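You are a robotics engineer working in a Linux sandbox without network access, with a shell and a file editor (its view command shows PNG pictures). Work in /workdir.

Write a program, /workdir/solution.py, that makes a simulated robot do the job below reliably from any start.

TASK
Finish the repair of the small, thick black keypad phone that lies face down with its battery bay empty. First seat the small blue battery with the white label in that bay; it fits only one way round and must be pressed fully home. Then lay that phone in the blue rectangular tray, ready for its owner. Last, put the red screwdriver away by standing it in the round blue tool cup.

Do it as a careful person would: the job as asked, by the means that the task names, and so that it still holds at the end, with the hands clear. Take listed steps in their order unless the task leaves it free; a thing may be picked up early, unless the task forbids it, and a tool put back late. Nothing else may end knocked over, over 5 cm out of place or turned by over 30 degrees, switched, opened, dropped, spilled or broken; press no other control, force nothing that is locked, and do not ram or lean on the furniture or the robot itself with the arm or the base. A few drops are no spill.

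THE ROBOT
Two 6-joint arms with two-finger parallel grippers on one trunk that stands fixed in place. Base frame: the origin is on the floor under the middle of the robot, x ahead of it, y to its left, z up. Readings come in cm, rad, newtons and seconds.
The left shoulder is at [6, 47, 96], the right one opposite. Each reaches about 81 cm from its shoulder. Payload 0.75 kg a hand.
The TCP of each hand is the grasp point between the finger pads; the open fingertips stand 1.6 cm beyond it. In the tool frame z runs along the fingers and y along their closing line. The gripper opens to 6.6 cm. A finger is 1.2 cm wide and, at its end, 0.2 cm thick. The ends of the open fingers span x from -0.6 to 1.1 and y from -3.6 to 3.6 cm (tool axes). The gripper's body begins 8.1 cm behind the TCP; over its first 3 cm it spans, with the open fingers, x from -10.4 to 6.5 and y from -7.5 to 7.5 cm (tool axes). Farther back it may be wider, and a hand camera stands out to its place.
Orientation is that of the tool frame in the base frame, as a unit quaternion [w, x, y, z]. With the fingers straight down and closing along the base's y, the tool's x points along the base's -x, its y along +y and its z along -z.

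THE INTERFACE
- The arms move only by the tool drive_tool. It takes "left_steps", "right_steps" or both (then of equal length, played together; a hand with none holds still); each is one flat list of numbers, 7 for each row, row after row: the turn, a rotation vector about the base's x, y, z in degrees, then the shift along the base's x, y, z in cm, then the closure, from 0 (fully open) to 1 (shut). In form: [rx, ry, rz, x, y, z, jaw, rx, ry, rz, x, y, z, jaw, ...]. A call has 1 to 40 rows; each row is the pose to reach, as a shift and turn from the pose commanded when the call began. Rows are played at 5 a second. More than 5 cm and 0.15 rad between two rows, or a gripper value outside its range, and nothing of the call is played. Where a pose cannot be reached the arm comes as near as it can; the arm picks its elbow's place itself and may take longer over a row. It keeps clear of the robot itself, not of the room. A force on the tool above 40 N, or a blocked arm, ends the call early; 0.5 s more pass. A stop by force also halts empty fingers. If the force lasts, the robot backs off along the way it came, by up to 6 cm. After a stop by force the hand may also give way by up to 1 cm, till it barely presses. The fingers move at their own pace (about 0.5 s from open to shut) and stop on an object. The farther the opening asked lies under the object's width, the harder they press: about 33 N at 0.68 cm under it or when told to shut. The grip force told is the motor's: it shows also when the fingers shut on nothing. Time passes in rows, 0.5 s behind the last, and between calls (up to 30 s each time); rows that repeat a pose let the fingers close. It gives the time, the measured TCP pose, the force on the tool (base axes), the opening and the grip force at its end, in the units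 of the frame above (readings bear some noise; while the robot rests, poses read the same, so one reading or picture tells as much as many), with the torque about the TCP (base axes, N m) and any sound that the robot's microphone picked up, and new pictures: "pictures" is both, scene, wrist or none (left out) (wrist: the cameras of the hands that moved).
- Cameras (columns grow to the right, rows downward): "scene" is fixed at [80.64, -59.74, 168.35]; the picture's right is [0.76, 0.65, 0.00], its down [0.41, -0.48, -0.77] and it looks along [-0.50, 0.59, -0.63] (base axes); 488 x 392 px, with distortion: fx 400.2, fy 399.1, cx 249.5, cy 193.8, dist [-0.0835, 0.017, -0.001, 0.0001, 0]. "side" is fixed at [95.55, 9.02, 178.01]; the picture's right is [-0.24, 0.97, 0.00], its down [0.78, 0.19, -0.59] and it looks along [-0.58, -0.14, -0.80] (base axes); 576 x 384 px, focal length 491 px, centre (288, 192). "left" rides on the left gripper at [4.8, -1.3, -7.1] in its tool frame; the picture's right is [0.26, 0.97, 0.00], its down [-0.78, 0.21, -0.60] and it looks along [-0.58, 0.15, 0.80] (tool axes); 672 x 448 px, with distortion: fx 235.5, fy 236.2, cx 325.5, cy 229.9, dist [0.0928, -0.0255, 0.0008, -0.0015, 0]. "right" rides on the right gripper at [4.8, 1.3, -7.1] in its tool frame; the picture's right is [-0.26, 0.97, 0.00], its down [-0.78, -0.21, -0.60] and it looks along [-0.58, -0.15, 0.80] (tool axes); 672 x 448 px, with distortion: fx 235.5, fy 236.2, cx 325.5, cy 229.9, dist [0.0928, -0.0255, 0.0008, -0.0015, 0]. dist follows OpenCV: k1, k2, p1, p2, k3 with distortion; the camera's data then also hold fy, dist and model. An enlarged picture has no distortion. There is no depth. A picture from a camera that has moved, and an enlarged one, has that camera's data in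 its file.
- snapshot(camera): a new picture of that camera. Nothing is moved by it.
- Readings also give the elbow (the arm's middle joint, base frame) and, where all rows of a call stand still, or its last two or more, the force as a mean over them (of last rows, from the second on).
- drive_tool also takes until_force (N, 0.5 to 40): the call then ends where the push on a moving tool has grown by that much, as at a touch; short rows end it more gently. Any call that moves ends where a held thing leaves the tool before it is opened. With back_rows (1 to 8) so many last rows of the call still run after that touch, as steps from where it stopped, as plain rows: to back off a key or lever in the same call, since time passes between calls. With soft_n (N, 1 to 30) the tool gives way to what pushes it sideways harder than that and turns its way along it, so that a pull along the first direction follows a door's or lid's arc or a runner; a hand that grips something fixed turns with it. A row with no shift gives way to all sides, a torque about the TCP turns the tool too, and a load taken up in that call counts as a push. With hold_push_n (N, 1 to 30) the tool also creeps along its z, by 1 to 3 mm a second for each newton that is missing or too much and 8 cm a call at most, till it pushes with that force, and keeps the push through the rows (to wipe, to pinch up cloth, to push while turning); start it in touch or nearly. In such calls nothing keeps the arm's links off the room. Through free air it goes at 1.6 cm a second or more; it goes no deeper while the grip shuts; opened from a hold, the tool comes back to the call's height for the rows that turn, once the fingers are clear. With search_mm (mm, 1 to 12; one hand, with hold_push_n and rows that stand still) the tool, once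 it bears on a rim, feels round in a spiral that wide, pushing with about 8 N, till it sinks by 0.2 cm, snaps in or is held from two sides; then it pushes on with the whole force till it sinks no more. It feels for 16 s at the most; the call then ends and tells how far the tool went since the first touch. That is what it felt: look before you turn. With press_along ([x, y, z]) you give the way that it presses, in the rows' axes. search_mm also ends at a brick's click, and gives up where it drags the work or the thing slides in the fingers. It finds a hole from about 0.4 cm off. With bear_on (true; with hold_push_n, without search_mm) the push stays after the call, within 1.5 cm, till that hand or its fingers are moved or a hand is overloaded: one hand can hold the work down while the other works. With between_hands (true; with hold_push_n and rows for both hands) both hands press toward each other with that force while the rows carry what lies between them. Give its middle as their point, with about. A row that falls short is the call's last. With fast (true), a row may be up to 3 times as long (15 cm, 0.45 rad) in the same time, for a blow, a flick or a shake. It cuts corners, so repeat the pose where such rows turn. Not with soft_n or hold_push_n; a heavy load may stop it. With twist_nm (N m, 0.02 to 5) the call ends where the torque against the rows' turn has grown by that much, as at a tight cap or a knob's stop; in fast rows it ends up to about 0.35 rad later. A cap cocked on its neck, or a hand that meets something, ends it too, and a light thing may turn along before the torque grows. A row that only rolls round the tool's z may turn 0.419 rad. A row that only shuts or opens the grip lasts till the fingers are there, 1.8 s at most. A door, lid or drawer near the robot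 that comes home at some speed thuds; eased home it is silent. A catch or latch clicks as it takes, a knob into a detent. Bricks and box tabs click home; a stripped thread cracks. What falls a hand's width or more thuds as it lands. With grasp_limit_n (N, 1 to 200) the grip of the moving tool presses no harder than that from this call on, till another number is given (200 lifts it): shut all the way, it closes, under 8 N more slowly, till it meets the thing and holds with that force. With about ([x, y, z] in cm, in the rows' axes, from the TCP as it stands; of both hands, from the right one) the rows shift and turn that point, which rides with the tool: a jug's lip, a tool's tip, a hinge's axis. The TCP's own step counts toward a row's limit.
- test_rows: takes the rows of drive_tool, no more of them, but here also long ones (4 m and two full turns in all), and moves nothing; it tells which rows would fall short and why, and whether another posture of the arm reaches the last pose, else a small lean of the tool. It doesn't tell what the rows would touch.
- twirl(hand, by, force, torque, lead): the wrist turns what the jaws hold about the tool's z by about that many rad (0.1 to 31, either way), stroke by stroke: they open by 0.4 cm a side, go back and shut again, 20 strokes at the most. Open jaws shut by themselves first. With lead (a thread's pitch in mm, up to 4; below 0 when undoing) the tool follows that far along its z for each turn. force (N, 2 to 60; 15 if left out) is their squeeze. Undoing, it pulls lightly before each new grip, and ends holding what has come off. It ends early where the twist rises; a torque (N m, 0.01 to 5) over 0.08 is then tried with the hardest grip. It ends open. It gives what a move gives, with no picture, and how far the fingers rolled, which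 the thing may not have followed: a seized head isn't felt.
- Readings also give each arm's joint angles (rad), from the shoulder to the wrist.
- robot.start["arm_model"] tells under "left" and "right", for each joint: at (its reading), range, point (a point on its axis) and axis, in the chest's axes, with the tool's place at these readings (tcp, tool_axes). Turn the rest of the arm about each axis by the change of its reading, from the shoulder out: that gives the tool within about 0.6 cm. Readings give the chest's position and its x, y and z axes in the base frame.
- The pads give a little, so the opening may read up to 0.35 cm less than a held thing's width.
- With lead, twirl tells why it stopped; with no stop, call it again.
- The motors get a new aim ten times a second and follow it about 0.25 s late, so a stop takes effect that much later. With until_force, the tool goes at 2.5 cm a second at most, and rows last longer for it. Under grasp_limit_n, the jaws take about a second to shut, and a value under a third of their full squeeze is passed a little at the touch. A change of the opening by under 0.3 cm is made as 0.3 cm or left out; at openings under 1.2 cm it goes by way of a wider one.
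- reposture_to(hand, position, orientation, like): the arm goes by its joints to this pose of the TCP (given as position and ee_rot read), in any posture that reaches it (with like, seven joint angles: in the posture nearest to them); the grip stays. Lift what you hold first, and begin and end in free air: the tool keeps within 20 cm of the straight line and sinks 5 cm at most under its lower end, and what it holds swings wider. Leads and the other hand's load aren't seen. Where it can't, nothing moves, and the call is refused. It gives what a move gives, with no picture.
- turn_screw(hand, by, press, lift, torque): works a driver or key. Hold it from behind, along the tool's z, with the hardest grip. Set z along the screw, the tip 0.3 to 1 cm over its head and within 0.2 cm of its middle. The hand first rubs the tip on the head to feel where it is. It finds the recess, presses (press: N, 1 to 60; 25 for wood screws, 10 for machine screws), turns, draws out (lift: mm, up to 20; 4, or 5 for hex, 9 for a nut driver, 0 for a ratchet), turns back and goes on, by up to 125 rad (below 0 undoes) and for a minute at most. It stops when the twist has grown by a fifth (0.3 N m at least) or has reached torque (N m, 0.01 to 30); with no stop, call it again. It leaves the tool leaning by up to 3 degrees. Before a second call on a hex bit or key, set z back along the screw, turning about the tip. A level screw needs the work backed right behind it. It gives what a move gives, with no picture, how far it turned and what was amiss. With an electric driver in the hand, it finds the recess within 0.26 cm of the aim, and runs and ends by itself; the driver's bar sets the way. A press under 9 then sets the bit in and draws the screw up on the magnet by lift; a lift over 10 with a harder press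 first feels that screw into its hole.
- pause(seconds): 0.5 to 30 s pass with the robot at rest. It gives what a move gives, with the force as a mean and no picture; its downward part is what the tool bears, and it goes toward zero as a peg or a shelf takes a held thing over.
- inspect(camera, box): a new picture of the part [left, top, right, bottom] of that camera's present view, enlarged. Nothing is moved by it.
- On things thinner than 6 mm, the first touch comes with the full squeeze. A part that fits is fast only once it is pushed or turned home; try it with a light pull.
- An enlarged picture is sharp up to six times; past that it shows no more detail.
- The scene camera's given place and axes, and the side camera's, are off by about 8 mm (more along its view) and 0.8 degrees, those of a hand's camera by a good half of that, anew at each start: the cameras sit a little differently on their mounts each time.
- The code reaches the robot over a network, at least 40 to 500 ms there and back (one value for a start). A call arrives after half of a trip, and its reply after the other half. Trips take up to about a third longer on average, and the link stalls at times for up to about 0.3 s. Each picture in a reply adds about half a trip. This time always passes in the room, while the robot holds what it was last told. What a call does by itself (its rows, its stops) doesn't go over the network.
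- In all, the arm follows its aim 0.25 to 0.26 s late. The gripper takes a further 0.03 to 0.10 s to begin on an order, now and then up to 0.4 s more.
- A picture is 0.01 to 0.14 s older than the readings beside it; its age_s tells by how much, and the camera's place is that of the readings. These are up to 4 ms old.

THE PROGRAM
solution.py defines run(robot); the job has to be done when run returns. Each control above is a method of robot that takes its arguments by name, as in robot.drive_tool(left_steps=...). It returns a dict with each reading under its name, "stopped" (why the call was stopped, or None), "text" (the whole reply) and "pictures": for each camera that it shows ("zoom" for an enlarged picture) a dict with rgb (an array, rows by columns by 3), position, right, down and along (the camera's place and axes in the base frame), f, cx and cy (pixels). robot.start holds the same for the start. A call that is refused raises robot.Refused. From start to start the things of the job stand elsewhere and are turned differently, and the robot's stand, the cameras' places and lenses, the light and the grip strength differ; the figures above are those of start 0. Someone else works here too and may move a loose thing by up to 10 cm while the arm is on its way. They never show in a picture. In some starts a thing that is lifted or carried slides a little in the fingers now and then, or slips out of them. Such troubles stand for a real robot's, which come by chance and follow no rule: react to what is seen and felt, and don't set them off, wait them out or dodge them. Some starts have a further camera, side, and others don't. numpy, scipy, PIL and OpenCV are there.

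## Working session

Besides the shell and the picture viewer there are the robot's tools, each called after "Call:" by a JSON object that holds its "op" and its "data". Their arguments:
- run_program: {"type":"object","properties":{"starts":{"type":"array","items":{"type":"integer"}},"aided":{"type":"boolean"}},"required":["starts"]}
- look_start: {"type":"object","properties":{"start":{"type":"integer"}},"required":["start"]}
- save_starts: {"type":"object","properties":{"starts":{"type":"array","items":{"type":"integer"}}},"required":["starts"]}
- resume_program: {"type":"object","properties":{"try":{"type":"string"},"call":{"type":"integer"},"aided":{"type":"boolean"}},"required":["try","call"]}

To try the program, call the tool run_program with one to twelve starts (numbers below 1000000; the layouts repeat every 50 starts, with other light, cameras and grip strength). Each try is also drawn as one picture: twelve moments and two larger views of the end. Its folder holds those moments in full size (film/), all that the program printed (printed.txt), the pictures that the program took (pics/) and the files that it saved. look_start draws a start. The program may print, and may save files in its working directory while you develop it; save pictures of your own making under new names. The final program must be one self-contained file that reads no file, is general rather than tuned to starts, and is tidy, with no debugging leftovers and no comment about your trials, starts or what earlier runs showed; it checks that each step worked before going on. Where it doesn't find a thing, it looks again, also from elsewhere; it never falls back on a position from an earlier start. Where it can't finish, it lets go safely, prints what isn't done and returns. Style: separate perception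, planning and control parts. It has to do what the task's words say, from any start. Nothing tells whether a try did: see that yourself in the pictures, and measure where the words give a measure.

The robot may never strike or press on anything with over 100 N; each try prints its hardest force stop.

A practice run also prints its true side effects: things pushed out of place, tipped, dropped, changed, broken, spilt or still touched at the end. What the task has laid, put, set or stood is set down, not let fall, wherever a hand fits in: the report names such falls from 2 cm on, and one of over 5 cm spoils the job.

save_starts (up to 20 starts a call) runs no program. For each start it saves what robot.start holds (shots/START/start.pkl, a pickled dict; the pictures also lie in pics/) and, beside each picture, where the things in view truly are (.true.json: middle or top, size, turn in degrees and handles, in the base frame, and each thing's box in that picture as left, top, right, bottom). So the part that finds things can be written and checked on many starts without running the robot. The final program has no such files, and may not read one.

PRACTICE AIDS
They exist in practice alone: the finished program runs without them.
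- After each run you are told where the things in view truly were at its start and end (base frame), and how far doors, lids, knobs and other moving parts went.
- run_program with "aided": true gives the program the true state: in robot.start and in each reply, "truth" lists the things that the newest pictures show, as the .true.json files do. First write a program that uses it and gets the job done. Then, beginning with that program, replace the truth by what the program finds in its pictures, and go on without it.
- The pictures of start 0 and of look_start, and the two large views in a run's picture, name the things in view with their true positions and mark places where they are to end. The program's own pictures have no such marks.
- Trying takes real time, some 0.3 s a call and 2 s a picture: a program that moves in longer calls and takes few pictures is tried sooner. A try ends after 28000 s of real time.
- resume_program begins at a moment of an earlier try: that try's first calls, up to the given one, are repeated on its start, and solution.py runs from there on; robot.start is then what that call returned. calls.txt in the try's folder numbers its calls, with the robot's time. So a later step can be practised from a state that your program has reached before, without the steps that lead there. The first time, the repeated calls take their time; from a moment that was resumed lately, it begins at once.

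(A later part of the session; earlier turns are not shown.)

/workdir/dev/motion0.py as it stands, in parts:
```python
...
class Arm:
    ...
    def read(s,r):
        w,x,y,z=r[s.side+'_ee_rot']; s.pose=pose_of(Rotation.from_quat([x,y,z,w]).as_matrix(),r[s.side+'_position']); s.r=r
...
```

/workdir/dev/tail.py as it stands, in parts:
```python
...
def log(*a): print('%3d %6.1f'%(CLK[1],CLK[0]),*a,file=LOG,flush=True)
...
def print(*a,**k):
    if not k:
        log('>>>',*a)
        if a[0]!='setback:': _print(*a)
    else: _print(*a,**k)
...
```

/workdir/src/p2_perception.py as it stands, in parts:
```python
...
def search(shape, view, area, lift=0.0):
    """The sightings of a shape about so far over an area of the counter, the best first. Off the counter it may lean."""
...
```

```bash
cd /workdir; cat src/p3_planning.py
```

```text
# ---------------------------------------------------------------- planning: arm and hand

class Kinematics:
    """An arm as waist, shoulder, elbow and a spherical wrist (roll, pitch, roll)."""
    easy = np.array([(-1.9, -0.5, 0.9, -1.6, 0.5, -2.45), (1.9, 1.5, 2.1, 1.6, 1.7, 2.45)])
    margin = np.array([(0.5, 0.5, 0.26, 1.0, 0.3, 0.4), (0.5, 0.3, 0.3, 1.0, 0.3, 0.4)])

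    def __init__(self, start, side):
        model = start["arm_model"][side]
        points = np.array(model["point"])
        self.shoulder = points[1] + start["chest position"]
        self.upper = np.linalg.norm(points[3] - points[1])
        self.fore = np.linalg.norm(points[5] - points[3])
        self.hand = np.linalg.norm(model["tcp"] - points[5])

    def forward(self, joints):
        waist, lean, bend, twist, pitch, roll = joints
        elbow = shift(*self.shoulder) @ turn("z", waist) @ turn("y", lean) @ shift(z=self.upper)
        wrist = elbow @ turn("y", bend) @ shift(z=self.fore)
        return wrist @ turn("z", twist) @ turn("y", pitch) @ turn("z", roll) @ shift(z=self.hand)

    def joints(self, poses, least_bend=0.0):
        """The joints for a pose or an array of poses; where they are too far, the arm points at them."""
        wrist = poses[..., :3, 3] - self.hand * poses[..., :3, 2] - self.shoulder
        x, y, z = np.moveaxis(wrist, -1, 0)
        cosine = (x * x + y * y + z * z - self.upper ** 2 - self.fore ** 2) / (2 * self.upper * self.fore)
        bend = np.arccos(np.clip(cosine, -1, np.cos(least_bend)))
        waist = np.arctan2(y, x)
        lean = np.arctan2(np.hypot(x, y), z) - np.arctan2(self.fore * np.sin(bend), self.upper + self.fore * np.cos(bend))
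        slope = lean + bend
        across = np.stack([-np.sin(waist), np.cos(waist), 0 * waist], -1)
        along = np.stack([np.cos(waist) * np.sin(slope), np.sin(waist) * np.sin(slope), np.cos(slope)], -1)
        rest = np.stack([np.cross(across, along), across, along], -2) @ poses[..., :3, :3]
        return np.stack([waist, lean, bend, np.arctan2(rest[..., 1, 2], rest[..., 0, 2]),
                         np.arccos(np.clip(rest[..., 2, 2], -1, 1)), np.arctan2(rest[..., 2, 1], -rest[..., 2, 0])], -1)

    def strain(self, poses, slack=1.0):
        """0 for easy poses, about 1 near a limit, infinite beyond `slack` times the margin."""
        joints = self.joints(poses)
        excess = np.maximum(np.maximum((self.easy[0] - joints) / self.margin[0], (joints - self.easy[1]) / self.margin[1]), 0)
        return np.where(excess.max(-1) > slack, np.inf, np.sum(excess ** 2, -1))


FULL_OPENING = 6.6
FINGERTIP = np.array([0.43, 0.0, 1.6])
FINGER_SECTIONS = np.array([(1.6, -0.15, 1.0, 0.2), (-3.3, -1.5, 2.2, 2.1), (-5.0, -2.85, 2.85, 2.5), (-7.0, -2.1, 2.1, 2.6)])
HAND_PARTS = [box(np.linspace(-2.1, 2.1, 3), np.linspace(-7.6, 7.6, 9), (-7.2, -10)),
              box(np.linspace(2, 6.5, 3), np.linspace(-2.6, 2.6, 3), (-6.8, -9.4)),
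              box(np.linspace(-11, -4, 4), np.linspace(-2.8, 2.8, 3), (-9.4, -14)),
              box((-4, 4), (-3.5, 3.5), (-13, -17, -21, -24))]
HAND_BODY = np.vstack(HAND_PARTS)


def finger_points(opening, side, depths):
    """The corners of a finger's cross-sections at these values of the tool's z."""
    z, *columns = FINGER_SECTIONS[::-1].T
    sections = zip(depths, *(np.interp(depths, z, column) for column in columns))
    return np.vstack([box((low, high), side * (opening / 2 + np.array([0, thickness])), [depth])
                      for depth, low, high, thickness in sections])


def finger_hulls(opening):
    return [finger_points(opening, side, depths) for side in (-1, 1) for depths in ((1.6, -3.3), (-3.3, -5.0), (-5.0, -7.0))]


def outline_points(shape):
    """Points on the faces of a shape's bounding box, in its own frame."""
    low, high = shape.corners.min(0), shape.corners.max(0)
    return box(*(np.linspace(a, b, int((b - a) / 1.1) + 2) for a, b in zip(low, high)))


@dataclass
class Hand:
    """What a hand carries through the room: its opening, a held shape and that shape's pose in the tool frame."""
    opening: float = FULL_OPENING
    load: Shape = None
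    grip: np.ndarray = None

    def tips(self):
        """Points of the fingers and the load."""
        points = [finger_points(self.opening, side, np.linspace(1.6, -7, 15)) for side in (-1, 1)]
        return np.vstack(points + ([apply(self.grip, outline_points(self.load))] if self.load else []))

    def hold(self):
        """The tool's pose in the frame of the load, which parallel fingers bring to their middle."""
        hold = inverse(self.grip)
        return shift(x=-hold[0, 3]) @ hold

    def pivot(self):
        """The point of the load's long axis that lies between the fingertips."""
        return apply(inverse(self.grip), FINGERTIP) * (0, 1, 0)

    def hulls(self):
        return finger_hulls(self.opening) + ([apply(self.grip, self.load.corners)] if self.load else [])


# ---------------------------------------------------------------- planning: clearance and routes

class Ground:
    """The part of the counter that is known to be there and free: where the things lay at first, and in front of that.

    A thing may stand out over the front edge, but its middle is well behind it.
    """

    def __init__(self, things):
        self.front = min(COUNTER_FRONT, *(pose[0, 3] - 3.5 for pose in things.values()))
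        points = np.vstack([apply(pose, shape.corners)[:, :2] for shape, pose in things.items() if shape is not CUP])
        points[:, 0] = np.maximum(points[:, 0], self.front)
        self.low, self.high = np.array([self.front, points[:, 1].min()]), points.max(0)
        self.sides = ConvexHull([*points, self.low, (self.front, self.high[1])]).equations

    def outside(self, points):
        """How far points are outside of it; below 0 within."""
        return (points[..., :2] @ self.sides[:, :2].T + self.sides[:, 2]).max(-1)


def distance_to(shape, points, hollow):
    """How far points, given in a shape's frame, are from it; 0 within."""
    extent = np.abs(shape.corners).max(0)
    dx, dy = np.moveaxis(np.abs(points[..., :2]) - extent[:2] + shape.rounding, -1, 0)
    outside = np.hypot(np.maximum(dx, 0), np.maximum(dy, 0)) + np.minimum(np.maximum(dx, dy), 0) - shape.rounding
    inside = -outside - (shape.wall if hollow else np.inf)
    return np.hypot(np.maximum(np.maximum(outside, inside), 0), np.maximum(points[..., 2] - extent[2], 0))


def carried(poses, points):
    """Points of the tool frame as they lie for each of several tool poses."""
    return points @ np.swapaxes(poses[..., :3, :3], -1, -2) + poses[..., None, :3, 3]


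def clearance(poses, hand, things, hollow=True):
    """For each tool pose the room around the hand. Its body needs more room, and stays over low clutter."""
    tips, body = carried(poses, hand.tips()), carried(poses, HAND_BODY)
    room = body[..., 2].min(-1) - COUNTER_Z - 2.0
    for shape, pose in things.items():
        local = inverse(pose)
        room = np.minimum(room, distance_to(shape, apply(local, tips), hollow).min(-1))
        room = np.minimum(room, distance_to(shape, apply(local, body), False).min(-1) - 0.7)
    return room


def height_of(poses, hand):
    return carried(poses, hand.tips())[..., 2].min(-1) - COUNTER_Z


def between(a, b, count):
    return [a + (b - a) * share for share in np.linspace(0, 1, count + 1)[1:]]


def route(kinematics, start, goal, hand, things):
    """The corners of the lowest clear way between two tool poses, or None. Between them the joints move evenly."""
    def poses_at(points):
        return np.array([kinematics.forward(point) for point in points])

    def room(poses):
        return np.minimum(clearance(poses, hand, things), height_of(poses, hand))

    distance, angle = gap(start, goal)
    length = distance + 10 * angle
    joints = np.linspace(kinematics.joints(start), kinematics.joints(goal), 2 + int(angle / 0.5) * bool(hand.load))
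    stations = poses_at(joints)
    heights, radii = height_of(stations, hand), np.linalg.norm(stations[:, :2, 3] - kinematics.shoulder[:2], axis=1)
    needed = min(0.6 + 0.06 * length, 2.0)
    allowed = np.minimum(room(stations[[0, -1]]), needed) - 0.15
    limits = (allowed[0], max(allowed.min(), 0.05) if length < 7 else needed - 0.15, max(allowed[1], 0.05))
    for height in (-np.inf if length < 7 else 2.5, 3.5, 5, 7, 9, 11, 14, 18, 23):
        raised = joints - np.outer(np.maximum(height - heights, 0) / radii, (0, 1, 0, 0, 0, 0))
        across = [point for a, b in zip(raised, raised[1:]) for point in between(a, b, int(length / (len(raised) - 1)) + 4)]
        legs = (between(joints[0], raised[0], 6), across, between(raised[-1], joints[-1], 6))
        if all(room(poses_at(leg)).min() >= limit for leg, limit in zip(legs, limits)):
            return [*poses_at(raised), goal]
    return None


def dipped(tool):
    """A tool pose pitched down, if need be, so far that its camera sees what stands ahead on the counter."""
    pitch = max(np.arcsin(tool[2, 2]) + 0.33, 0)
    return pose_of(rotation_by(pitch * unit(np.cross((0, 0, 1), tool[:3, 2]))) @ tool[:3, :3], tool[:3, 3])


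def viewpoint(arm, shown, work, things, ground, doubt, lowest):
    """A tool pose near `work`, turned like it and at least `lowest` higher, that shows some shapes at their poses well.

    The greater the doubt about their place, the more a full view counts against the way to go.
    A load is kept low and over the counter, an upright one so far from the edge that it could topple.
    """
    eye, span = arm.eye(), 1.0 + 0.5 * min(doubt, 2.0) + max(np.ptp(shape.corners[:, 2]) for shape in shown) / 8
    offsets = box(np.arange(-8, 9) * span, np.arange(-8, 9) * span, lowest + np.array([0, 0.8, 2, 3.5, 5.5, 8]) * span)
    poses = np.tile(work, (len(offsets), 1, 1))
    poses[:, :3, 3] += offsets

    def shares(shape, pose, error):
        edges = shape.edges(apply(inverse(pose) @ shift(z=lowest) @ work, eye.eye))
        points = apply(pose, edges[:, :3] + error) - offsets[:, None]
        return share_seen(edges, eye.shows(eye.project(apply(inverse(work), points)), 8))

    share = np.mean([np.min([shares(shape, pose, error) for shape, pose in shown.items()], 0)
                     for error in ((doubt, 0, 0), (-doubt, 0, 0), (0, doubt, 0), (0, -doubt, 0))], 0)
    costs = np.linalg.norm(offsets * (1, 1, 2.0 if arm.hand.load else 0.6), axis=1) + 0.3 * arm.strain(poses, 1.4)
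    costs += 200 * np.maximum(min(0.27 + 0.2 * doubt, 0.8) - share, 0) - (10 + 20 * doubt) * np.sqrt(np.minimum(share, 0.9))
    if arm.hand.load:
        load = apply(work @ arm.hand.grip, arm.hand.load.corners)
        middle = load.mean(0)
        costs += 2 * np.maximum(COUNTER_FRONT + 1.3 * np.ptp(load[:, 2]) - middle[0] - offsets[:, 0], 0)
        costs[ground.outside(middle + offsets) > max(ground.outside(middle), -3.0)] = np.inf
    for index in np.argsort(costs)[:600]:
        high_enough = np.hypot(*offsets[index, :2]) < 4 or height_of(poses[index], arm.hand) > 2.2
        if np.isfinite(costs[index]) and high_enough and clearance(poses[index], arm.hand, things, False) > 0.3 + 0.6 * doubt:
            return poses[index]
    return None


# ---------------------------------------------------------------- planning: holds, goals and detours

@dataclass
class Handling:
    """How a thing is gripped: its width, the opening to come with, where along it, and how low the fingertips go.

    The first of the places and depths are the best; with the fingertips over `shallowest` a thing is not carried off.
    The tilt costs are for raising and for lowering the camera's side, which lets a long load fill the picture.
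    The last cost is for a blind hold. The tilts are in degrees.
    """
    width: float
    opening: float
    places: tuple
    depths: tuple
    shallowest: float
    tilt_costs: tuple
    blind_cost: float = 0.0
    tilts: range = range(-30, 40, 6)


PHONE_HANDLING = Handling(5.2, FULL_OPENING, (-0.2, -1.5, -3.0, -4.2), (0.3, 0.5, 0.7), 0.95, (1.5, 11.0))
HANDLING = {BATTERY: Handling(3.9, 5.2, (0.0, -1.3, 1.3, -2.4, 2.4), (0.1, 0.19, 0.28), 0.7, (5.0, 5.0)),
            BATTERY_BACK: Handling(3.9, 5.2, (-2.3,), (0.1, 0.19, 0.28), 0.7, (0.0, 0.0), 20.0, range(-36, -29, 6)),
            PHONE: PHONE_HANDLING, LOADED_PHONE: PHONE_HANDLING,
            SCREWDRIVER: Handling(0.9, 2.4, (-3.8, -4.4, -2.8, -1.3, 0.0, 1.4, 2.7), (-0.45, -0.3), 0.3, (0.5, 0.5), 1.5)}


def hold_at(y, depth, yaw, tilt):
    """A tool pose in a thing's frame, with the fingertips' lower corner at a depth. The camera's side goes down by `tilt`."""
    return shift(0, y, depth + 0.55 * abs(np.sin(tilt))) @ turn("z", yaw) @ turn("y", np.pi - tilt) @ shift(*-FINGERTIP)


def is_blind(holds):
    """Whether a hold has the thing's +y end behind the fingers, as the hand's camera sees it."""
    return holds[..., 1, 0] < 0


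def holds_of(shape, places=None, depths=None, rolls=(0.0, 0.2, -0.2)):
    """The ways to grip a thing across, at so many of its places and depths, and what each costs."""
    handling, holds, costs = HANDLING[shape], [], []
    for y, depth, roll, yaw, tilt in itertools.product(handling.places[:places], handling.depths[:depths], rolls,
                                                       (np.pi / 2, -np.pi / 2), np.radians(handling.tilts)):
        middle = shift(z=depth + 0.6 * abs(roll))
        holds.append(middle @ turn("y", roll) @ hold_at(y, 0, yaw, tilt))
        costs.append(0.5 * abs(y - handling.places[0]) + handling.tilt_costs[int(tilt > 0)] * tilt ** 2
                     + 10 * abs(roll) + 8 * (depth - handling.depths[0]) + handling.blind_cost * is_blind(holds[-1]))
    return np.array(holds), np.array(costs)


@dataclass
class Destination:
    """Where a thing may go: poses in the frame of a base (None: the room), their costs, and the way down to them."""
    base: Shape
    poses: np.ndarray
    costs: np.ndarray
    rise: float

    def goals(self, things):
        return things[self.base] @ self.poses if self.base else self.poses


def standing_in_cup():
    """On its tip and leaning a little toward a near part of the rim, so that the tip does not skid when it is let go."""
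    choices = list(itertools.product(np.radians(np.arange(0, 360, 12)), np.radians((-14, -8, 8, 14, 20)), (0.1, 0.8)))
    upright = turn("z", np.pi / 2) @ turn("x", -np.pi / 2) @ shift(y=-SCREWDRIVER.tip)
    poses = [turn("z", heading) @ shift(2.0 * np.sign(lean) - 8 * np.tan(lean), 0, CUP.floor + drop) @ turn("y", lean) @ upright
             for heading, lean, drop in choices]
    return Destination(CUP, np.array(poses), np.array([8 * abs(lean) + drop - 0.7 for _, lean, drop in choices]), 9.2)


def tipping_onto(spots, costs):
    """For an overturned battery: on its end and leaning so far that it tips onto one of these spots, label up."""
    choices = np.array([(0.22, 0.8), (0.32, 1.1), (0.32, 1.8)])
    poses = [shift(0, -2.7, drop) @ turn("x", -np.pi / 2 - lean) @ shift(y=-3.2) for lean, drop in choices]
    return Destination(None, (spots[:, None] @ poses).reshape(-1, 4, 4), (costs[:, None] + choices @ (-6, 1) + 1).ravel(), 2.5)


def on_counter(pose):
    return Destination(None, pose[None], np.zeros(1), 2.5)


IN_BAY = Destination(PHONE, PHONE.seat[None], np.zeros(1), 2.5)
IN_TRAY = Destination(TRAY, np.array([shift(z=TRAY.floor) @ turn("z", yaw) for yaw in (0, np.pi)]), np.zeros(2), 4.3)
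IN_CUP = standing_in_cup()
DESTINATIONS = {BATTERY: IN_BAY, PHONE: IN_TRAY, LOADED_PHONE: IN_TRAY, SCREWDRIVER: IN_CUP}


@dataclass
class Transfer:
    """A thing's way in one grip: the tool's pose in its frame, and its last pose in the frame of the destination's base."""
    arm: object
    hold: np.ndarray
    goal: np.ndarray
    cost: float


def reach_costs(arm, poses, holds, rise, slack=1.0):
    """The cost of being at a thing and over it, for each of its poses (rows) and each hold (columns)."""
    tools = poses[:, None] @ holds
    return arm.strain(tools, slack) + 0.5 * arm.strain(shift(z=rise) @ tools, max(slack, 1.3))


def crowding(tools, hand, things, least, up=np.array([0, 0, 1])):
    """The cost of little room for tool poses and the way down to them."""
    room = np.min([clearance(shift(*rise * up) @ tools, hand, things) for rise in (0, 1.5, 4)], 0)
    return np.where(room < least, np.inf, 0.8 / np.maximum(room, 0.1))


def without(things, *shapes):
    return {shape: pose for shape, pose in things.items() if shape not in shapes}


def lies_flat(shape, pose):
    return abs(pose[2, 3] - COUNTER_Z - shape.rest_height) < 1e-3 and tilt_of(pose) < 1e-3


def near(points, things, distance):
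    """The things that are, seen from above, at most so far from some of these points."""
    return [shape for shape, pose in things.items()
            if distance_to(shape, apply(inverse(pose), points * (1, 1, 0)), False).min() <= distance]


def supports_of(shape, pose, things):
    """The things that a thing at this pose lies on, lies in or leans against."""
    if lies_flat(shape, pose) or not shape.may_lean:
        return []
    points = apply(pose, outline_points(shape) * (0.7 if tilt_of(pose) < 0.13 else 1.1))
    return near(points, without(things, shape, BATTERY, BATTERY_BACK, SCREWDRIVER), 0.0)


def riders_of(shape, things):
    return [other for other, pose in things.items() if shape in supports_of(other, pose, things)]


def neighbours_of(shape, things):
    return near(apply(things[shape], outline_points(shape)), without(things, shape), 2.5)


def is_stuck(shape, things):
    """Whether a thing has to be dragged free before a grip: there is no room for one, or a thin thing leans."""
    pose = things[shape]
    leans = tilt_of(pose) > 0.13 and apply(pose, shape.corners)[:, 2].min() < COUNTER_Z + 0.45
    return shape in (BATTERY, BATTERY_BACK) and leans or not len(grips_of(shape, things)[0])


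def grips_of(shape, things):
    """The holds for picking a thing up where it lies, and their costs. One that doesn't lie flat takes any that fits."""
    pose, hand = things[shape], Hand(HANDLING[shape].opening)
    if not lies_flat(shape, pose):
        (holds, costs), least = holds_of(shape), 0.04
    elif shape is SCREWDRIVER:
        (holds, costs), least = holds_of(shape, depths=1), 0.15
    else:
        (holds, costs), least = holds_of(shape, 3, 1, [0.0]), 0.3
    costs = costs + crowding(pose @ holds, hand, without(things, shape), least, pose[:3, 2])
    usable = np.isfinite(costs) & (height_of(pose @ holds, hand) > -0.15)
    return holds[usable], costs[usable]


def wariness(arm, shape, holds):
    """The cost of holds for being like one with which an arm has more than once failed to lift a thing."""
    failures = sum(np.linalg.norm((holds - hold) * (4, 4, 4, 1), axis=(1, 2)) < 1 for thing, hold in arm.failed_holds if thing is shape)
    return 2.0 * np.maximum(failures - 1, 0)


def hides_the_way(holds, destination):
    """Whether a hold keeps the hand's camera from seeing the screwdriver's tip, or the phone's plate beyond the battery."""
    if destination is IN_BAY:
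        return ~is_blind(holds) & (carried(holds, FINGERTIP[None])[:, 0, 1] < -0.9)
    return is_blind(holds) & (destination is IN_CUP)


def plan_transfer(arms, shape, destination, things, former=None):
    """The cheapest way to bring a thing to a destination in one grip, or None.

    A held thing keeps its grip, and holds like that of a former plan are preferred.
    """
    handling, plans = HANDLING[shape], []
    holder = [arm for arm in arms if arm.hand.load is shape]
    holds, grip_costs = (holder[0].hand.hold()[None], np.zeros(1)) if holder else grips_of(shape, things)
    grip_costs = np.where(hides_the_way(holds, destination), np.inf, grip_costs)
    if former:
        grip_costs = grip_costs + [2 * gap(hold, former.hold)[1] for hold in holds]
    for arm in holder or arms:
        if holder:
            first, costs = arm.pose[None], grip_costs
        else:
            first = things[shape] @ holds
            costs = grip_costs + wariness(arm, shape, holds) + reach_costs(arm, things[shape][None], holds, 3.0, 1.2 if former else 1.0)[0]
        goals = destination.goals(things)
        costs = costs + destination.costs[:, None] + reach_costs(arm, goals, holds, destination.rise, 1.35 if holder else 1.2 if former else 1.0)
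        costs = costs + 0.05 * np.abs(arm.kinematics.joints(goals[:, None] @ holds) - arm.kinematics.joints(first)).sum(-1)
        order = np.argsort(costs, axis=None)[:600]
        rows, columns = np.unravel_index(order[np.isfinite(costs.flat[order])], costs.shape)
        if len(rows):
            others = without(things, shape, PHONE if destination is IN_BAY else None)
            tools = goals[rows] @ holds[columns]
            totals = costs[rows, columns] + crowding(tools, Hand(handling.width + 0.5), others, 0.05 if holder else 0.2)
            best = np.argmin(totals)
            plans.append(Transfer(arm, holds[columns[best]], destination.poses[rows[best]], totals[best]))
    return min((plan for plan in plans if np.isfinite(plan.cost)), key=lambda plan: plan.cost, default=None)


def better_end(arms, destination, things):
    """Of an overturned battery's two like poses the one from which it gets to a destination more easily, or None."""
    poses = [things[BATTERY_BACK] @ turn("z", yaw) for yaw in (0, np.pi)]
    plans = [plan_transfer(arms, BATTERY_BACK, destination, {**things, BATTERY_BACK: pose}) for pose in poses]
    return poses[np.argmin([plan.cost if plan else np.inf for plan in plans])] if any(plans) else None


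def costs_to(arms, shape, things, goals):
    """The rough cost of bringing a thing from where it lies to each of many poses."""
    holds, grip_costs = grips_of(shape, things)
    best = np.inf
    for arm in arms:
        costs = grip_costs + reach_costs(arm, things[shape][None], holds, 3.0)[0]
        few = np.argsort(costs)[:50]
        best = np.minimum(best, (costs[few] + reach_costs(arm, goals, holds[few], 2.5)).min(1, initial=np.inf))
    return best


def costs_from(arms, shape, things, starts):
    """The rough cost of bringing a thing from each of many poses to its destination."""
    destination, (holds, costs) = DESTINATIONS[shape], holds_of(shape, 1, 1, [0.0])
    return np.min([costs + reach_costs(arm, starts, holds, 3.0) + reach_costs(arm, destination.goals(things), holds, destination.rise).min(0)
                   for arm in arms], axis=(0, 2))


def free_spots(shape, things, ground):
    """Flat poses on the ground with room around them and wholly behind the counter's edge, and what each costs."""
    spots = np.array([flat_pose(x, y, yaw) @ shift(z=shape.rest_height) for x, y, yaw in itertools.product(
        *(np.arange(low, high, 2.0) for low, high in zip(ground.low + (1.5, 0.6), ground.high)), np.radians(np.arange(0, 360, 15)))])
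    spots = spots[(ground.outside(spots[:, :3, 3]) < -2.0) & (ground.outside(carried(spots, box([0], (-6, 6), [0]))).max(-1) < 1.0)]
    outline = outline_points(shape)
    outlines = carried(spots, outline[outline[:, 2] == outline[:, 2].min()])
    room, to_edge = np.full(len(spots), 10.0), outlines[..., 0].min(-1) - ground.front
    for other, pose in without(things, shape).items():
        room = np.minimum(room, distance_to(other, apply(inverse(pose), outlines), False).min(-1))
    free = (room > 2.0) & (to_edge > 0.3)
    return spots[free], 0.3 * (np.maximum(4.0 - room, 0) + np.maximum(4.0 - to_edge, 0))[free]


def nearest_spot(arm, things, ground):
    """A free spot near a hand where it can lay its load down, or None."""
    spots, costs = free_spots(arm.hand.load, things, ground)
    tools = spots @ inverse(arm.hand.grip)
    costs = costs + reach_costs(arm, spots, inverse(arm.hand.grip)[None], 2.5, 1.2)[:, 0]
    costs = costs + 0.3 * np.abs(arm.kinematics.joints(tools) - arm.kinematics.joints(arm.pose)) @ (8, 8, 4, 2, 2, 1)
    order = np.argsort(costs)[:300]
    costs = costs[order] + crowding(tools[order], Hand(), without(things, arm.hand.load), 0.5)
    return spots[order[np.argmin(costs)]] if np.isfinite(costs).any() else None


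def plan_touch(arms, pose, yaws, things):
    """An arm and a tool pose, as upright as may be, with the fingertips at a level pose's origin; or None."""
    choices = list(itertools.product(yaws, np.radians(np.arange(-24, 31, 6))))
    holds = np.array([hold_at(0, 0, yaw, tilt) for yaw, tilt in choices])
    tools, plans = pose @ holds, []
    for arm in arms:
        costs = [5 * tilt ** 2 + 0.5 * abs(np.cos(yaw)) + 0.03 * gap(tool, arm.pose)[0] + 0.3 * gap(tool, arm.pose)[1]
                 for (yaw, tilt), tool in zip(choices, tools)]
        costs = costs + reach_costs(arm, pose[None], holds, 3.0, 1.3)[0] + crowding(tools, Hand(1.0), things, 0.3)
        plans.append((costs.min(), arm, tools[np.argmin(costs)]))
    cost, arm, tool = min(plans, key=lambda plan: plan[0])
    return (arm, tool) if np.isfinite(cost) else None


def dragging_spot(shape, pose):
    """Where to put a fingertip on a thing to drag it: on its top, toward its low side if it leans."""
    corners = apply(pose, shape.corners[shape.corners[:, 2] == shape.corners[:, 2].max()])
    weights = 1 + np.tanh(corners[:, 2].mean() - corners[:, 2]) / 3
    return shift(*np.average(corners, 0, weights)) @ turn("z", yaw_of(pose))


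def plan_drag(arm, tool, shape, things, ground):
    """A short, level shift that gives a thing the most room without running it into another."""
    headings, lengths = np.radians(np.arange(0, 360, 15)), np.arange(0, 10.1, 0.5)
    shifts = lengths[:, None] * np.stack([np.cos(headings), np.sin(headings), 0 * headings], -1)[:, None]
    outline = apply(things[shape], outline_points(shape))
    foot = outline[outline[:, 2] < outline[:, 2].min() + 0.3]
    points, room = outline * (1, 1, 0) + shifts[:, :, None], 10.0
    for other, pose in without(things, shape).items():
        inside = other is TRAY and distance_to(other, apply(inverse(pose), foot), False).max() == 0
        room = np.minimum(room, distance_to(other, apply(inverse(pose), points), inside))
    overlap, lack = np.maximum(0.4 - room, 0).mean(-1), np.maximum(3.0 - room, 0)
    tools = np.tile(tool, (*shifts.shape[:2], 1, 1))
    tools[..., :3, 3] += shifts
    costs = lengths + 3 * lack.max(-1) + 8 * lack.mean(-1) + np.minimum(arm.strain(tools, 1.4), 30)
    costs += 3 * np.maximum(ground.outside(things[shape][:3, 3] + shifts) + 3, 0)
    costs += 50 * (np.logical_or.accumulate(overlap > overlap[:, :1] + 0.005, axis=1) | (lengths < 1.5))
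    return shifts[np.unravel_index(np.argmin(costs), costs.shape)]


def onward_cost(arms, shape, things):
    """What the transfers cost that are still to come and that depend on where a thing lies."""
    if shape is PHONE:
        seating, laying = plan_transfer(arms, BATTERY, IN_BAY, things), plan_transfer(arms, PHONE, IN_TRAY, things)
        return (seating.cost if seating else np.inf) + (laying.cost if laying else 8.0)
    plan = plan_transfer(arms, shape, DESTINATIONS[shape], things)
    return plan.cost if plan else np.inf


def plan_detour(arms, shape, things, ground):
    """The best free spot to bring a thing to first, and what the whole then costs."""
    spots, costs = free_spots(shape, things, ground)
    if not len(spots):
        return None, np.inf
    costs = costs + 0.03 * np.linalg.norm((spots - things[shape])[:, :2, 3], axis=1)
    onward = costs_from(arms, shape, things, spots)
    if shape is PHONE:
        onward = np.minimum(onward, 8.0) + costs_to(arms, BATTERY, things, spots @ PHONE.seat)
    rough = costs + costs_to(arms, shape, things, spots) + onward
    best = (None, np.inf)
    for rank, index in enumerate(np.argsort(rough)[:120]):
        if not np.isfinite(rough[index]) or rank >= 15 and best[0] is not None:
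            break
        first = plan_transfer(arms, shape, on_counter(spots[index]), things)
        total = first.cost + costs[index] + onward_cost(arms, shape, {**things, shape: spots[index]}) if first else np.inf
        if total < best[1]:
            best = (spots[index], total)
    return best
```

```bash
cd /workdir; grep -l STOPPED runs/0[345]*/log.txt | wc -l; ls -d runs/0[345]* | wc -l; python3 - <<'E'
import glob,re
rows=[]
for f in sorted(glob.glob('runs/0[345]*/log.txt')):
    L=open(f).read().split('\n'); q=None
    for i,l in enumerate(L):
        m=re.search(r'travel (\w+) .* q \[(.*)\]',l)
        if m:
            q=[float(x) for x in m.group(2).split()]; rows.append((q[2],f,l))
        if 'STOPPED' in l: print(f,l[:110],q)
import numpy as np
b=np.array([r[0] for r in rows]); print(len(b),[(t,int((b<t).sum())) for t in (0.35,0.4,0.45,0.5,0.55,0.6,0.7)])
for r in sorted(rows)[:25]: print(r[1][5:18],r[2])
E
```

```text
47
180
runs/030_start152/log.txt  60  110.7 STOPPED stopped in row 5 (right hand): the held thing left the tool; the commanded pose is now the  [0.51, 0.58, 1.29, 0.1, 1.3, 0.56]
runs/030_start152/log.txt 137  234.2 STOPPED stopped in row 6 (left hand): the held thing left the tool; the commanded pose is now the m [-1.04, 0.78, 0.96, -0.13, 1.25, -2.31]
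runs/030_start153/log.txt  92  136.8 STOPPED stopped in row 6 (left hand): the held thing left the tool; the commanded pose is now the m [-0.98, 0.81, 0.88, -0.1, 1.28, -2.7]
runs/030_start160/log.txt  66  111.0 STOPPED stopped in row 9 (right hand): the held thing left the tool; the commanded pose is now the  [0.6, 0.81, 0.92, -0.01, 1.39, 0.54]
runs/031_start165/log.txt 115  218.7 STOPPED stopped in row 11 (left hand): the held thing left the tool; the commanded pose is now the  [-0.92, 0.89, 0.81, 0.48, 1.33, -1.39]
runs/031_start169/log.txt 104  137.8 STOPPED stopped in row 5 (left hand): the held thing left the tool; the commanded pose is now the m [-1.13, 0.81, 0.89, -0.06, 1.35, -2.37]
runs/032_start174/log.txt  57   90.3 STOPPED stopped in row 5 (right hand): the held thing left the tool; the commanded pose is now the  [0.68, 0.68, 1.13, -0.08, 1.33, 0.72]
runs/032_start175/log.txt 152  241.3 STOPPED stopped in row 4 (left hand): the held thing left the tool; the commanded pose is now the m [-0.62, 0.79, 1.0, -0.47, 1.22, -1.83]
runs/032_start181/log.txt  41   75.5 STOPPED stopped in row 3 (left hand): the held thing left the tool; the commanded pose is now the m [-1.08, 0.81, 0.89, 0.17, 1.27, 2.45]
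runs/032_start181/log.txt 201  354.5 STOPPED stopped in row 6 (left hand): the held thing left the tool; the commanded pose is now the m [-0.87, 1.03, 0.58, 0.4, 1.36, 2.09]
runs/033_start184/log.txt  35   54.0 STOPPED stopped in row 10 (right hand): the held thing left the tool; the commanded pose is now the [1.04, 0.78, 0.99, -0.23, 1.0, -2.67]
runs/033_start185/log.txt 119  191.9 STOPPED stopped in row 6 (left hand): the held thing left the tool; the commanded pose is now the m [-1.0, 0.77, 0.96, -0.18, 1.27, -2.26]
runs/033_start185/log.txt 174  288.2 STOPPED stopped in row 15 (right hand): the held thing left the tool; the commanded pose is now the [0.89, 0.82, 0.93, -0.16, 1.05, -2.7]
runs/033_start185/log.txt 205  348.7 STOPPED stopped in row 6 (left hand): the held thing left the tool; the commanded pose is now the m [-1.07, 0.65, 1.21, 0.28, 1.17, 1.85]
runs/033_start185/log.txt 244  419.6 STOPPED stopped in row 25 (left hand): the held thing left the tool; the commanded pose is now the  [-1.08, 0.66, 1.19, 0.28, 1.2, 1.79]
runs/033_start186/log.txt  34   52.9 STOPPED stopped in row 5 (left hand): the held thing left the tool; the commanded pose is now the m [-0.96, 0.98, 0.7, 0.07, 0.85, -0.02]
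runs/033_start186/log.txt 192  280.8 STOPPED stopped in row 17 (left hand): the held thing left the tool; the commanded pose is now the  [-0.99, 0.96, 0.62, 0.03, 1.58, 0.92]
runs/033_start188/log.txt 143  247.9 STOPPED stopped in row 7 (left hand): the held thing left the tool; the commanded pose is now the m [-0.7, 0.82, 0.9, -0.4, 1.18, 0.96]
runs/033_start192/log.txt 111  163.7 STOPPED stopped in row 16 (left hand): the held thing left the tool; the commanded pose is now the  [-1.26, 0.87, 0.81, 0.2, 1.19, 2.41]
runs/033_start192/log.txt 200  307.7 STOPPED stopped in row 13 (right hand): the held thing left the tool; the commanded pose is now the [0.74, 0.69, 1.13, 0.22, 1.27, 1.68]
runs/033_start195/log.txt 148  234.2 STOPPED stopped in row 14 (right hand): the held thing left the tool; the commanded pose is now the [0.71, 1.0, 0.61, 0.5, 1.27, 2.17]
runs/034_start185/log.txt  55   92.9 STOPPED stopped in row 15 (right hand): the held thing left the tool; the commanded pose is now the [0.5, 0.73, 1.05, 0.0, 1.38, 0.54]
runs/034_start199/log.txt  58   89.2 STOPPED stopped in row 23 (right hand): the held thing left the tool; the commanded pose is now the [0.4, 0.84, 0.94, 0.1, 1.82, 0.43]
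runs/034_start199/log.txt  85  120.1 STOPPED stopped in row 8 (right hand): the held thing left the tool; the commanded pose is now the  [1.19, 0.88, 0.82, -0.34, 1.15, -2.39]
runs/034_start199/log.txt 198  286.6 STOPPED stopped in row 10 (right hand): the held thing left the tool; the commanded pose is now the [1.11, 0.76, 1.01, -0.23, 1.32, -2.02]
runs/034_start201/log.txt 111  168.8 STOPPED stopped in row 6 (left hand): the held thing left the tool; the commanded pose is now the m [-1.05, 0.89, 0.78, -0.23, 1.2, -2.57]
runs/034_start201/log.txt 229  399.8 STOPPED stopped in row 11 (right hand): the held thing left the tool; the commanded pose is now the [0.82, 0.8, 0.92, -0.29, 1.26, 1.16]
runs/034_start242/log.txt  28   50.5 STOPPED stopped in row 15 (right hand): the held thing left the tool; the commanded pose is now the [0.89, 0.65, 1.15, -0.01, 1.31, 0.59]
runs/035_start232/log.txt  30   54.2 STOPPED stopped in row 12 (right hand): the held thing left the tool; the commanded pose is now the [0.85, 0.81, 0.89, 0.0, 1.25, 0.02]
runs/035_start232/log.txt 139  231.7 STOPPED stopped in row 5 (left hand): the held thing left the tool; the commanded pose is now the m [-1.03, 0.79, 0.93, -0.13, 1.28, -2.27]
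runs/035_start299/log.txt  58   92.6 STOPPED stopped in row 26 (right hand): the held thing left the tool; the commanded pose is now the [0.4, 0.83, 0.95, 0.09, 1.8, 0.43]
runs/035_start299/log.txt 107  172.5 STOPPED stopped in row 6 (right hand): the held thing left the tool; the commanded pose is now the  [0.68, 0.64, 1.26, 0.2, 0.94, -0.64]
runs/035_start299/log.txt 240  367.0 STOPPED stopped in row 6 (right hand): the held thing left the tool; the commanded pose is now the  [1.12, 0.78, 0.97, -0.26, 1.34, -2.01]
runs/038_start302/log.txt  33   77.8 STOPPED stopped in row 6 (left hand): the held thing left the tool; the commanded pose is now the m [-0.88, 0.83, 0.88, -0.02, 1.11, 0.06]
runs/038_start305/log.txt  37   72.0 STOPPED stopped in row 29 (left hand): the held thing left the tool; the commanded pose is now the  [-0.66, 0.68, 1.14, -0.19, 1.1, -2.43]
runs/039_start306/log.txt  41   67.4 STOPPED stopped in row 9 (left hand): the held thing left the tool; the commanded pose is now the m [-0.81, 0.94, 0.68, -0.04, 1.62, -1.1]
runs/039_start306/log.txt  66   98.9 STOPPED stopped in row 7 (left hand): the held thing left the tool; the commanded pose is now the m [-0.53, 0.85, 0.89, -0.35, 1.49, -1.43]
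runs/039_start313/log.txt  35   66.8 STOPPED stopped in row 6 (left hand): the held thing left the tool; the commanded pose is now the m [-0.57, 0.84, 0.85, 0.0, 1.44, -0.5]
runs/039_start340/log.txt  34   70.0 STOPPED stopped in row 6 (left hand): the held thing left the tool; the commanded pose is now the m [-0.63, 0.9, 0.77, 0.02, 1.32, 1.3]
runs/040_start340/log.txt  38   77.7 STOPPED stopped in row 8 (left hand): the held thing left the tool; the commanded pose is now the m [-0.63, 0.9, 0.77, 0.03, 1.31, 1.3]
runs/041_start383/log.txt  52   97.1 STOPPED stopped in row 10 (right hand): the held thing left the tool; the commanded pose is now the [0.58, 0.58, 1.31, -0.05, 1.25, 0.57]
runs/041_start383/log.txt 125  219.9 STOPPED stopped in row 17 (left hand): the held thing left the tool; the commanded pose is now the  [-1.06, 0.84, 0.89, -0.28, 1.03, -2.6]
runs/041_start385/log.txt  60   95.9 STOPPED stopped in row 11 (right hand): the held thing left the tool; the commanded pose is now the [0.92, 0.59, 1.19, 0.05, 1.39, -0.61]
runs/041_start386/log.txt 241  379.5 STOPPED stopped in row 6 (left hand): the held thing left the tool; the commanded pose is now the m [-1.0, 1.0, 0.55, -0.2, 1.25, -2.54]
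runs/041_start391/log.txt 147  220.5 STOPPED stopped in row 5 (left hand): the held thing left the tool; the commanded pose is now the m [-0.97, 0.81, 0.87, 0.02, 1.37, 0.32]
runs/042_start391/log.txt 147  207.6 STOPPED stopped in row 6 (left hand): the held thing left the tool; the commanded pose is now the m [-1.22, 0.94, 0.7, 0.16, 1.09, 2.8]
runs/042_start391/log.txt 176  244.4 STOPPED stopped in row 18 (left hand): the held thing left the tool; the commanded pose is now the  [-1.29, 0.93, 0.71, 0.31, 1.17, 2.41]
runs/042_start407/log.txt 134  184.0 STOPPED stopped in row 6 (left hand): the held thing left the tool; the commanded pose is now the m [-1.07, 0.99, 0.63, 0.1, 1.3, 2.64]
runs/042_start412/log.txt 175  216.9 STOPPED stopped in row 6 (left hand): the held thing left the tool; the commanded pose is now the m [-1.05, 0.87, 0.8, -0.08, 1.32, 0.57]
runs/042_start412/log.txt 198  241.8 STOPPED stopped in row 6 (left hand): the held thing left the tool; the commanded pose is now the m [-1.04, 0.84, 0.83, -0.07, 1.32, 0.54]
runs/042_start412/log.txt 232  290.2 STOPPED stopped in row 7 (left hand): the held thing left the tool; the commanded pose is now the m [-1.05, 0.9, 0.74, -0.08, 1.36, -2.6]
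runs/042_start415/log.txt 131  166.5 STOPPED stopped in row 6 (left hand): the held thing left the tool; the commanded pose is now the m [-1.1, 0.82, 0.85, -0.02, 1.36, 0.15]
runs/042_start415/log.txt 155  191.5 STOPPED stopped in row 6 (left hand): the held thing left the tool; the commanded pose is now the m [-1.1, 0.81, 0.85, -0.02, 1.37, 0.14]
runs/042_start415/log.txt 254  349.8 STOPPED stopped in row 6 (left hand): the held thing left the tool; the commanded pose is now the m [-0.66, 0.87, 0.79, -0.01, 1.48, -0.39]
runs/042_start415/log.txt 310  431.0 STOPPED stopped in row 1 (left hand): the held thing left the tool; the commanded pose is now the m [-0.87, 0.84, 0.84, 0.18, 1.51, 1.44]
runs/042_start423/log.txt  57   77.0 STOPPED stopped in row 37 (right hand): the held thing left the tool; the commanded pose is now the [0.82, 0.62, 1.27, -0.23, 1.06, -2.3]
runs/042_start444/log.txt  77  125.1 STOPPED stopped in row 40 (right hand): the held thing left the tool; the commanded pose is now the [0.64, 0.66, 1.18, 0.03, 1.31, -2.5]
runs/043_start0/log.txt  32   51.7 STOPPED stopped in row 13 (right hand): the held thing left the tool; the commanded pose is now the [0.93, 0.51, 1.52, -0.54, 0.87, -1.9]
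runs/043_start0/log.txt 128  226.3 STOPPED stopped in row 20 (right hand): the held thing left the tool; the commanded pose is now the [0.58, 0.58, 1.39, 0.51, 0.9, 2.02]
runs/043_start10/log.txt 178  316.9 STOPPED stopped in row 22 (right hand): the held thing left the tool; the commanded pose is now the [0.93, 0.62, 1.22, -0.24, 1.31, -1.48]
runs/043_start10/log.txt 208  350.2 STOPPED stopped in row 16 (right hand): the held thing left the tool; the commanded pose is now the [0.88, 0.73, 1.01, -0.02, 1.3, -0.06]
runs/043_start10/log.txt 263  439.1 STOPPED stopped in row 5 (right hand): the held thing left the tool; the commanded pose is now the  [0.89, 0.76, 1.0, 0.01, 1.32, -2.57]
runs/043_start10/log.txt 305  510.9 STOPPED stopped in row 17 (right hand): the held thing left the tool; the commanded pose is now the [0.85, 0.77, 0.95, 0.06, 1.35, -2.61]
runs/044_start423/log.txt  85  114.2 STOPPED stopped in row 4 (right hand): the held thing left the tool; the commanded pose is now the  [0.86, 0.89, 0.79, 0.34, 1.25, 2.18]
runs/044_start423/log.txt 150  200.7 STOPPED stopped in row 6 (left hand): the held thing left the tool; the commanded pose is now the m [-0.96, 0.76, 0.99, -0.02, 1.21, -2.46]
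runs/049_start444/log.txt 151  363.3 STOPPED stopped in row 5 (left hand): the held thing left the tool; the commanded pose is now the m [-0.7, 0.78, 0.95, -0.03, 1.48, -0.88]
runs/050_start501/log.txt  28   49.1 STOPPED stopped in row 40 (right hand): the held thing left the tool; the commanded pose is now the [0.33, 0.57, 1.31, -0.03, 1.24, 0.3]
runs/050_start505/log.txt  52  102.9 STOPPED stopped in row 20 (right hand): the held thing left the tool; the commanded pose is now the [0.65, 0.61, 1.25, -0.0, 1.22, 0.64]
runs/050_start505/log.txt 174  298.6 STOPPED stopped in row 6 (left hand): the held thing left the tool; the commanded pose is now the m [-0.93, 0.84, 0.82, -0.15, 1.35, -2.49]
runs/050_start510/log.txt  33   56.2 STOPPED stopped in row 6 (right hand): the held thing left the tool; the commanded pose is now the  [0.83, 0.63, 1.19, -0.03, 1.31, 1.52]
runs/050_start511/log.txt 136  231.1 STOPPED stopped in row 8 (left hand): the held thing left the tool; the commanded pose is now the m [-0.91, 0.89, 0.77, 0.11, 1.45, -1.19]
runs/051_start514/log.txt  56  106.8 STOPPED stopped in row 31 (right hand): the held thing left the tool; the commanded pose is now the [0.66, 0.66, 1.19, -0.01, 1.31, -2.56]
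runs/051_start514/log.txt 139  240.9 STOPPED stopped in row 6 (right hand): the held thing left the tool; the commanded pose is now the  [0.94, 0.63, 1.19, 0.06, 1.27, -0.92]
runs/051_start514/log.txt 241  393.9 STOPPED stopped in row 7 (left hand): the held thing left the tool; the commanded pose is now the m [-1.05, 0.93, 0.69, -0.16, 1.28, -2.57]
runs/051_start517/log.txt  46   97.9 STOPPED stopped in row 5 (right hand): the force on the tool passed its limit at 40 N (the readings [0.88, 1.08, 0.32, 0.19, 1.76, 1.71]
runs/051_start517/log.txt  47   99.6 STOPPED stopped in row 4 (right hand): the force on the tool passed its limit at 40 N (the readings [0.88, 1.08, 0.32, 0.19, 1.76, 1.71]
runs/051_start523/log.txt  37   61.8 STOPPED stopped in row 5 (right hand): the force on the tool passed its limit at 40 N (the readings [0.86, 1.07, 0.39, 0.28, 1.53, 2.28]
4256 [(0.35, 3), (0.4, 9), (0.45, 12), (0.5, 27), (0.55, 86), (0.6, 135), (0.7, 325)]
035_start249/  58   98.2   travel right [35.66  4.76 94.73] err [ 0.06 -0.2  -0.24] 3.4 q [ 1.11  1.12  0.31 -0.2   1.6  -2.59]
034_start249/  57   98.1   travel right [35.81  4.7  94.72] err [-0.04 -0.21 -0.19] 3.5 q [ 1.11  1.11  0.32 -0.2   1.6  -2.59]
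051_start517/  43   93.6   travel right [39.05 -1.61 94.7 ] err [0.12 0.01 1.15] 2.4 q [0.88 1.08 0.32 0.19 1.76 1.71]
041_start399/  55   94.4   travel right [40.41  6.31 94.61] err [ 0.05 -0.08 -0.43] 3.8 q [ 1.09  1.11  0.36 -0.29  1.37 -2.61]
044_start423/  59   83.0   travel right [40.92  1.51 94.77] err [ 0.23 -0.05  0.95] 2.4 q [0.85 1.07 0.37 0.28 1.55 2.28]
031_start172/ 270  433.1   travel right [51.05 -4.93 95.56] err [-0.97 -0.89 -0.48] 3.2 q [ 0.8   1.04  0.38 -0.14  1.5  -2.61]
041_start374/  29   64.0   travel right [41.67 -2.83 94.74] err [ 0.06 -0.15  0.14] 2.7 q [ 0.9   1.06  0.38 -0.04  1.69  2.35]
032_start181/ 211  382.3   travel left [49.24  7.19 95.61] err [-0.03 -0.06  0.83] 2.5 q [-0.83  1.04  0.39  0.24  1.58  2.33]
051_start523/  34   58.6   travel right [40.53  1.56 94.7 ] err [0.28 0.1  0.56] 2.4 q [0.86 1.07 0.39 0.28 1.53 2.28]
043_start23/l 141  296.0   travel right [41.1  -0.06 94.63] err [-0.   -0.06  0.57] 3.9 q [0.83 1.05 0.41 0.29 1.58 2.26]
040_start345/  31   67.5   travel right [ 49.93   6.1  110.54] err [0.19 0.57 0.13] 3.6 q [ 1.    0.92  0.42 -0.57  0.88  0.69]
041_start372/  56   93.3   travel right [36.21  0.88 94.72] err [ 0.11 -0.03  0.05] 3.2 q [0.97 1.03 0.44 0.11 1.65 2.56]
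032_start181/  92  169.3   travel right [38.34 -0.49 96.21] err [ 0.11 -0.1   0.41] 1.4 q [ 0.96  0.99  0.45  0.01  1.63 -0.09]
041_start372/ 173  307.0   travel right [ 62.11   1.62 110.13] err [ 0.25  0.52 -0.12] 3.9 q [ 0.81  1.04  0.45 -0.93  0.47  0.97]
031_start172/ 336  538.9   travel right [48.59 -2.98 95.56] err [-0.72 -0.82 -0.58] 1.1 q [ 0.85  1.    0.47 -0.16  1.44 -2.52]
041_start386/ 349  543.6   travel left [36.64 -6.43 97.87] err [ 0.03 -0.08  0.43] 0.5 q [-0.98  0.98  0.47 -0.22  1.36 -2.47]
042_start407/ 112  156.6   travel left [37.65 -4.7  96.18] err [-0.1   0.21  0.88] 0.7 q [-1.05  0.99  0.47  0.1   1.43  2.65]
042_start434/ 115  151.8   travel right [39.74 -1.58 94.79] err [0.04 0.01 0.55] 2.4 q [0.91 1.01 0.47 0.07 1.62 2.44]
041_start386/ 282  438.4   travel left [36.5  -6.38 97.87] err [ 0.08 -0.01  0.36] 0.3 q [-0.98  0.98  0.48 -0.23  1.36 -2.48]
030_start156/ 181  285.6   travel left [40.46  7.13 95.65] err [0.13 0.05 0.18] 2.0 q [-0.84  0.99  0.49 -0.03  1.8  -1.04]
031_start172/ 275  438.8   travel right [51.05 -4.93 97.56] err [-1.02 -1.12 -1.02] 0.7 q [ 0.79  0.96  0.49 -0.14  1.43 -2.63]
031_start172/ 367  565.2   travel right [51.57 -4.69 97.06] err [-0.35 -0.39 -0.46] 0.2 q [ 0.8   1.    0.49 -0.17  1.35 -2.59]
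031_start172/ 453  681.7   travel right [ 42.  -14.1 110. ] err [-0.39 -0.45 -0.5 ] 0.5 q [ 0.76  0.69  0.49 -0.06  1.91  0.76]
034_start227/ 191  294.2   travel left [ 48.72   2.2  102.65] err [ 0.16 -0.34  0.23] 2.4 q [-1.12  1.1   0.49  1.25  1.46 -1.56]
038_start306/ 178  271.0   travel left [ 42.   14.1 110. ] err [-1.14  1.   -1.23] 0.4 q [-0.82  0.68  0.49  0.21  1.95 -0.59]
```

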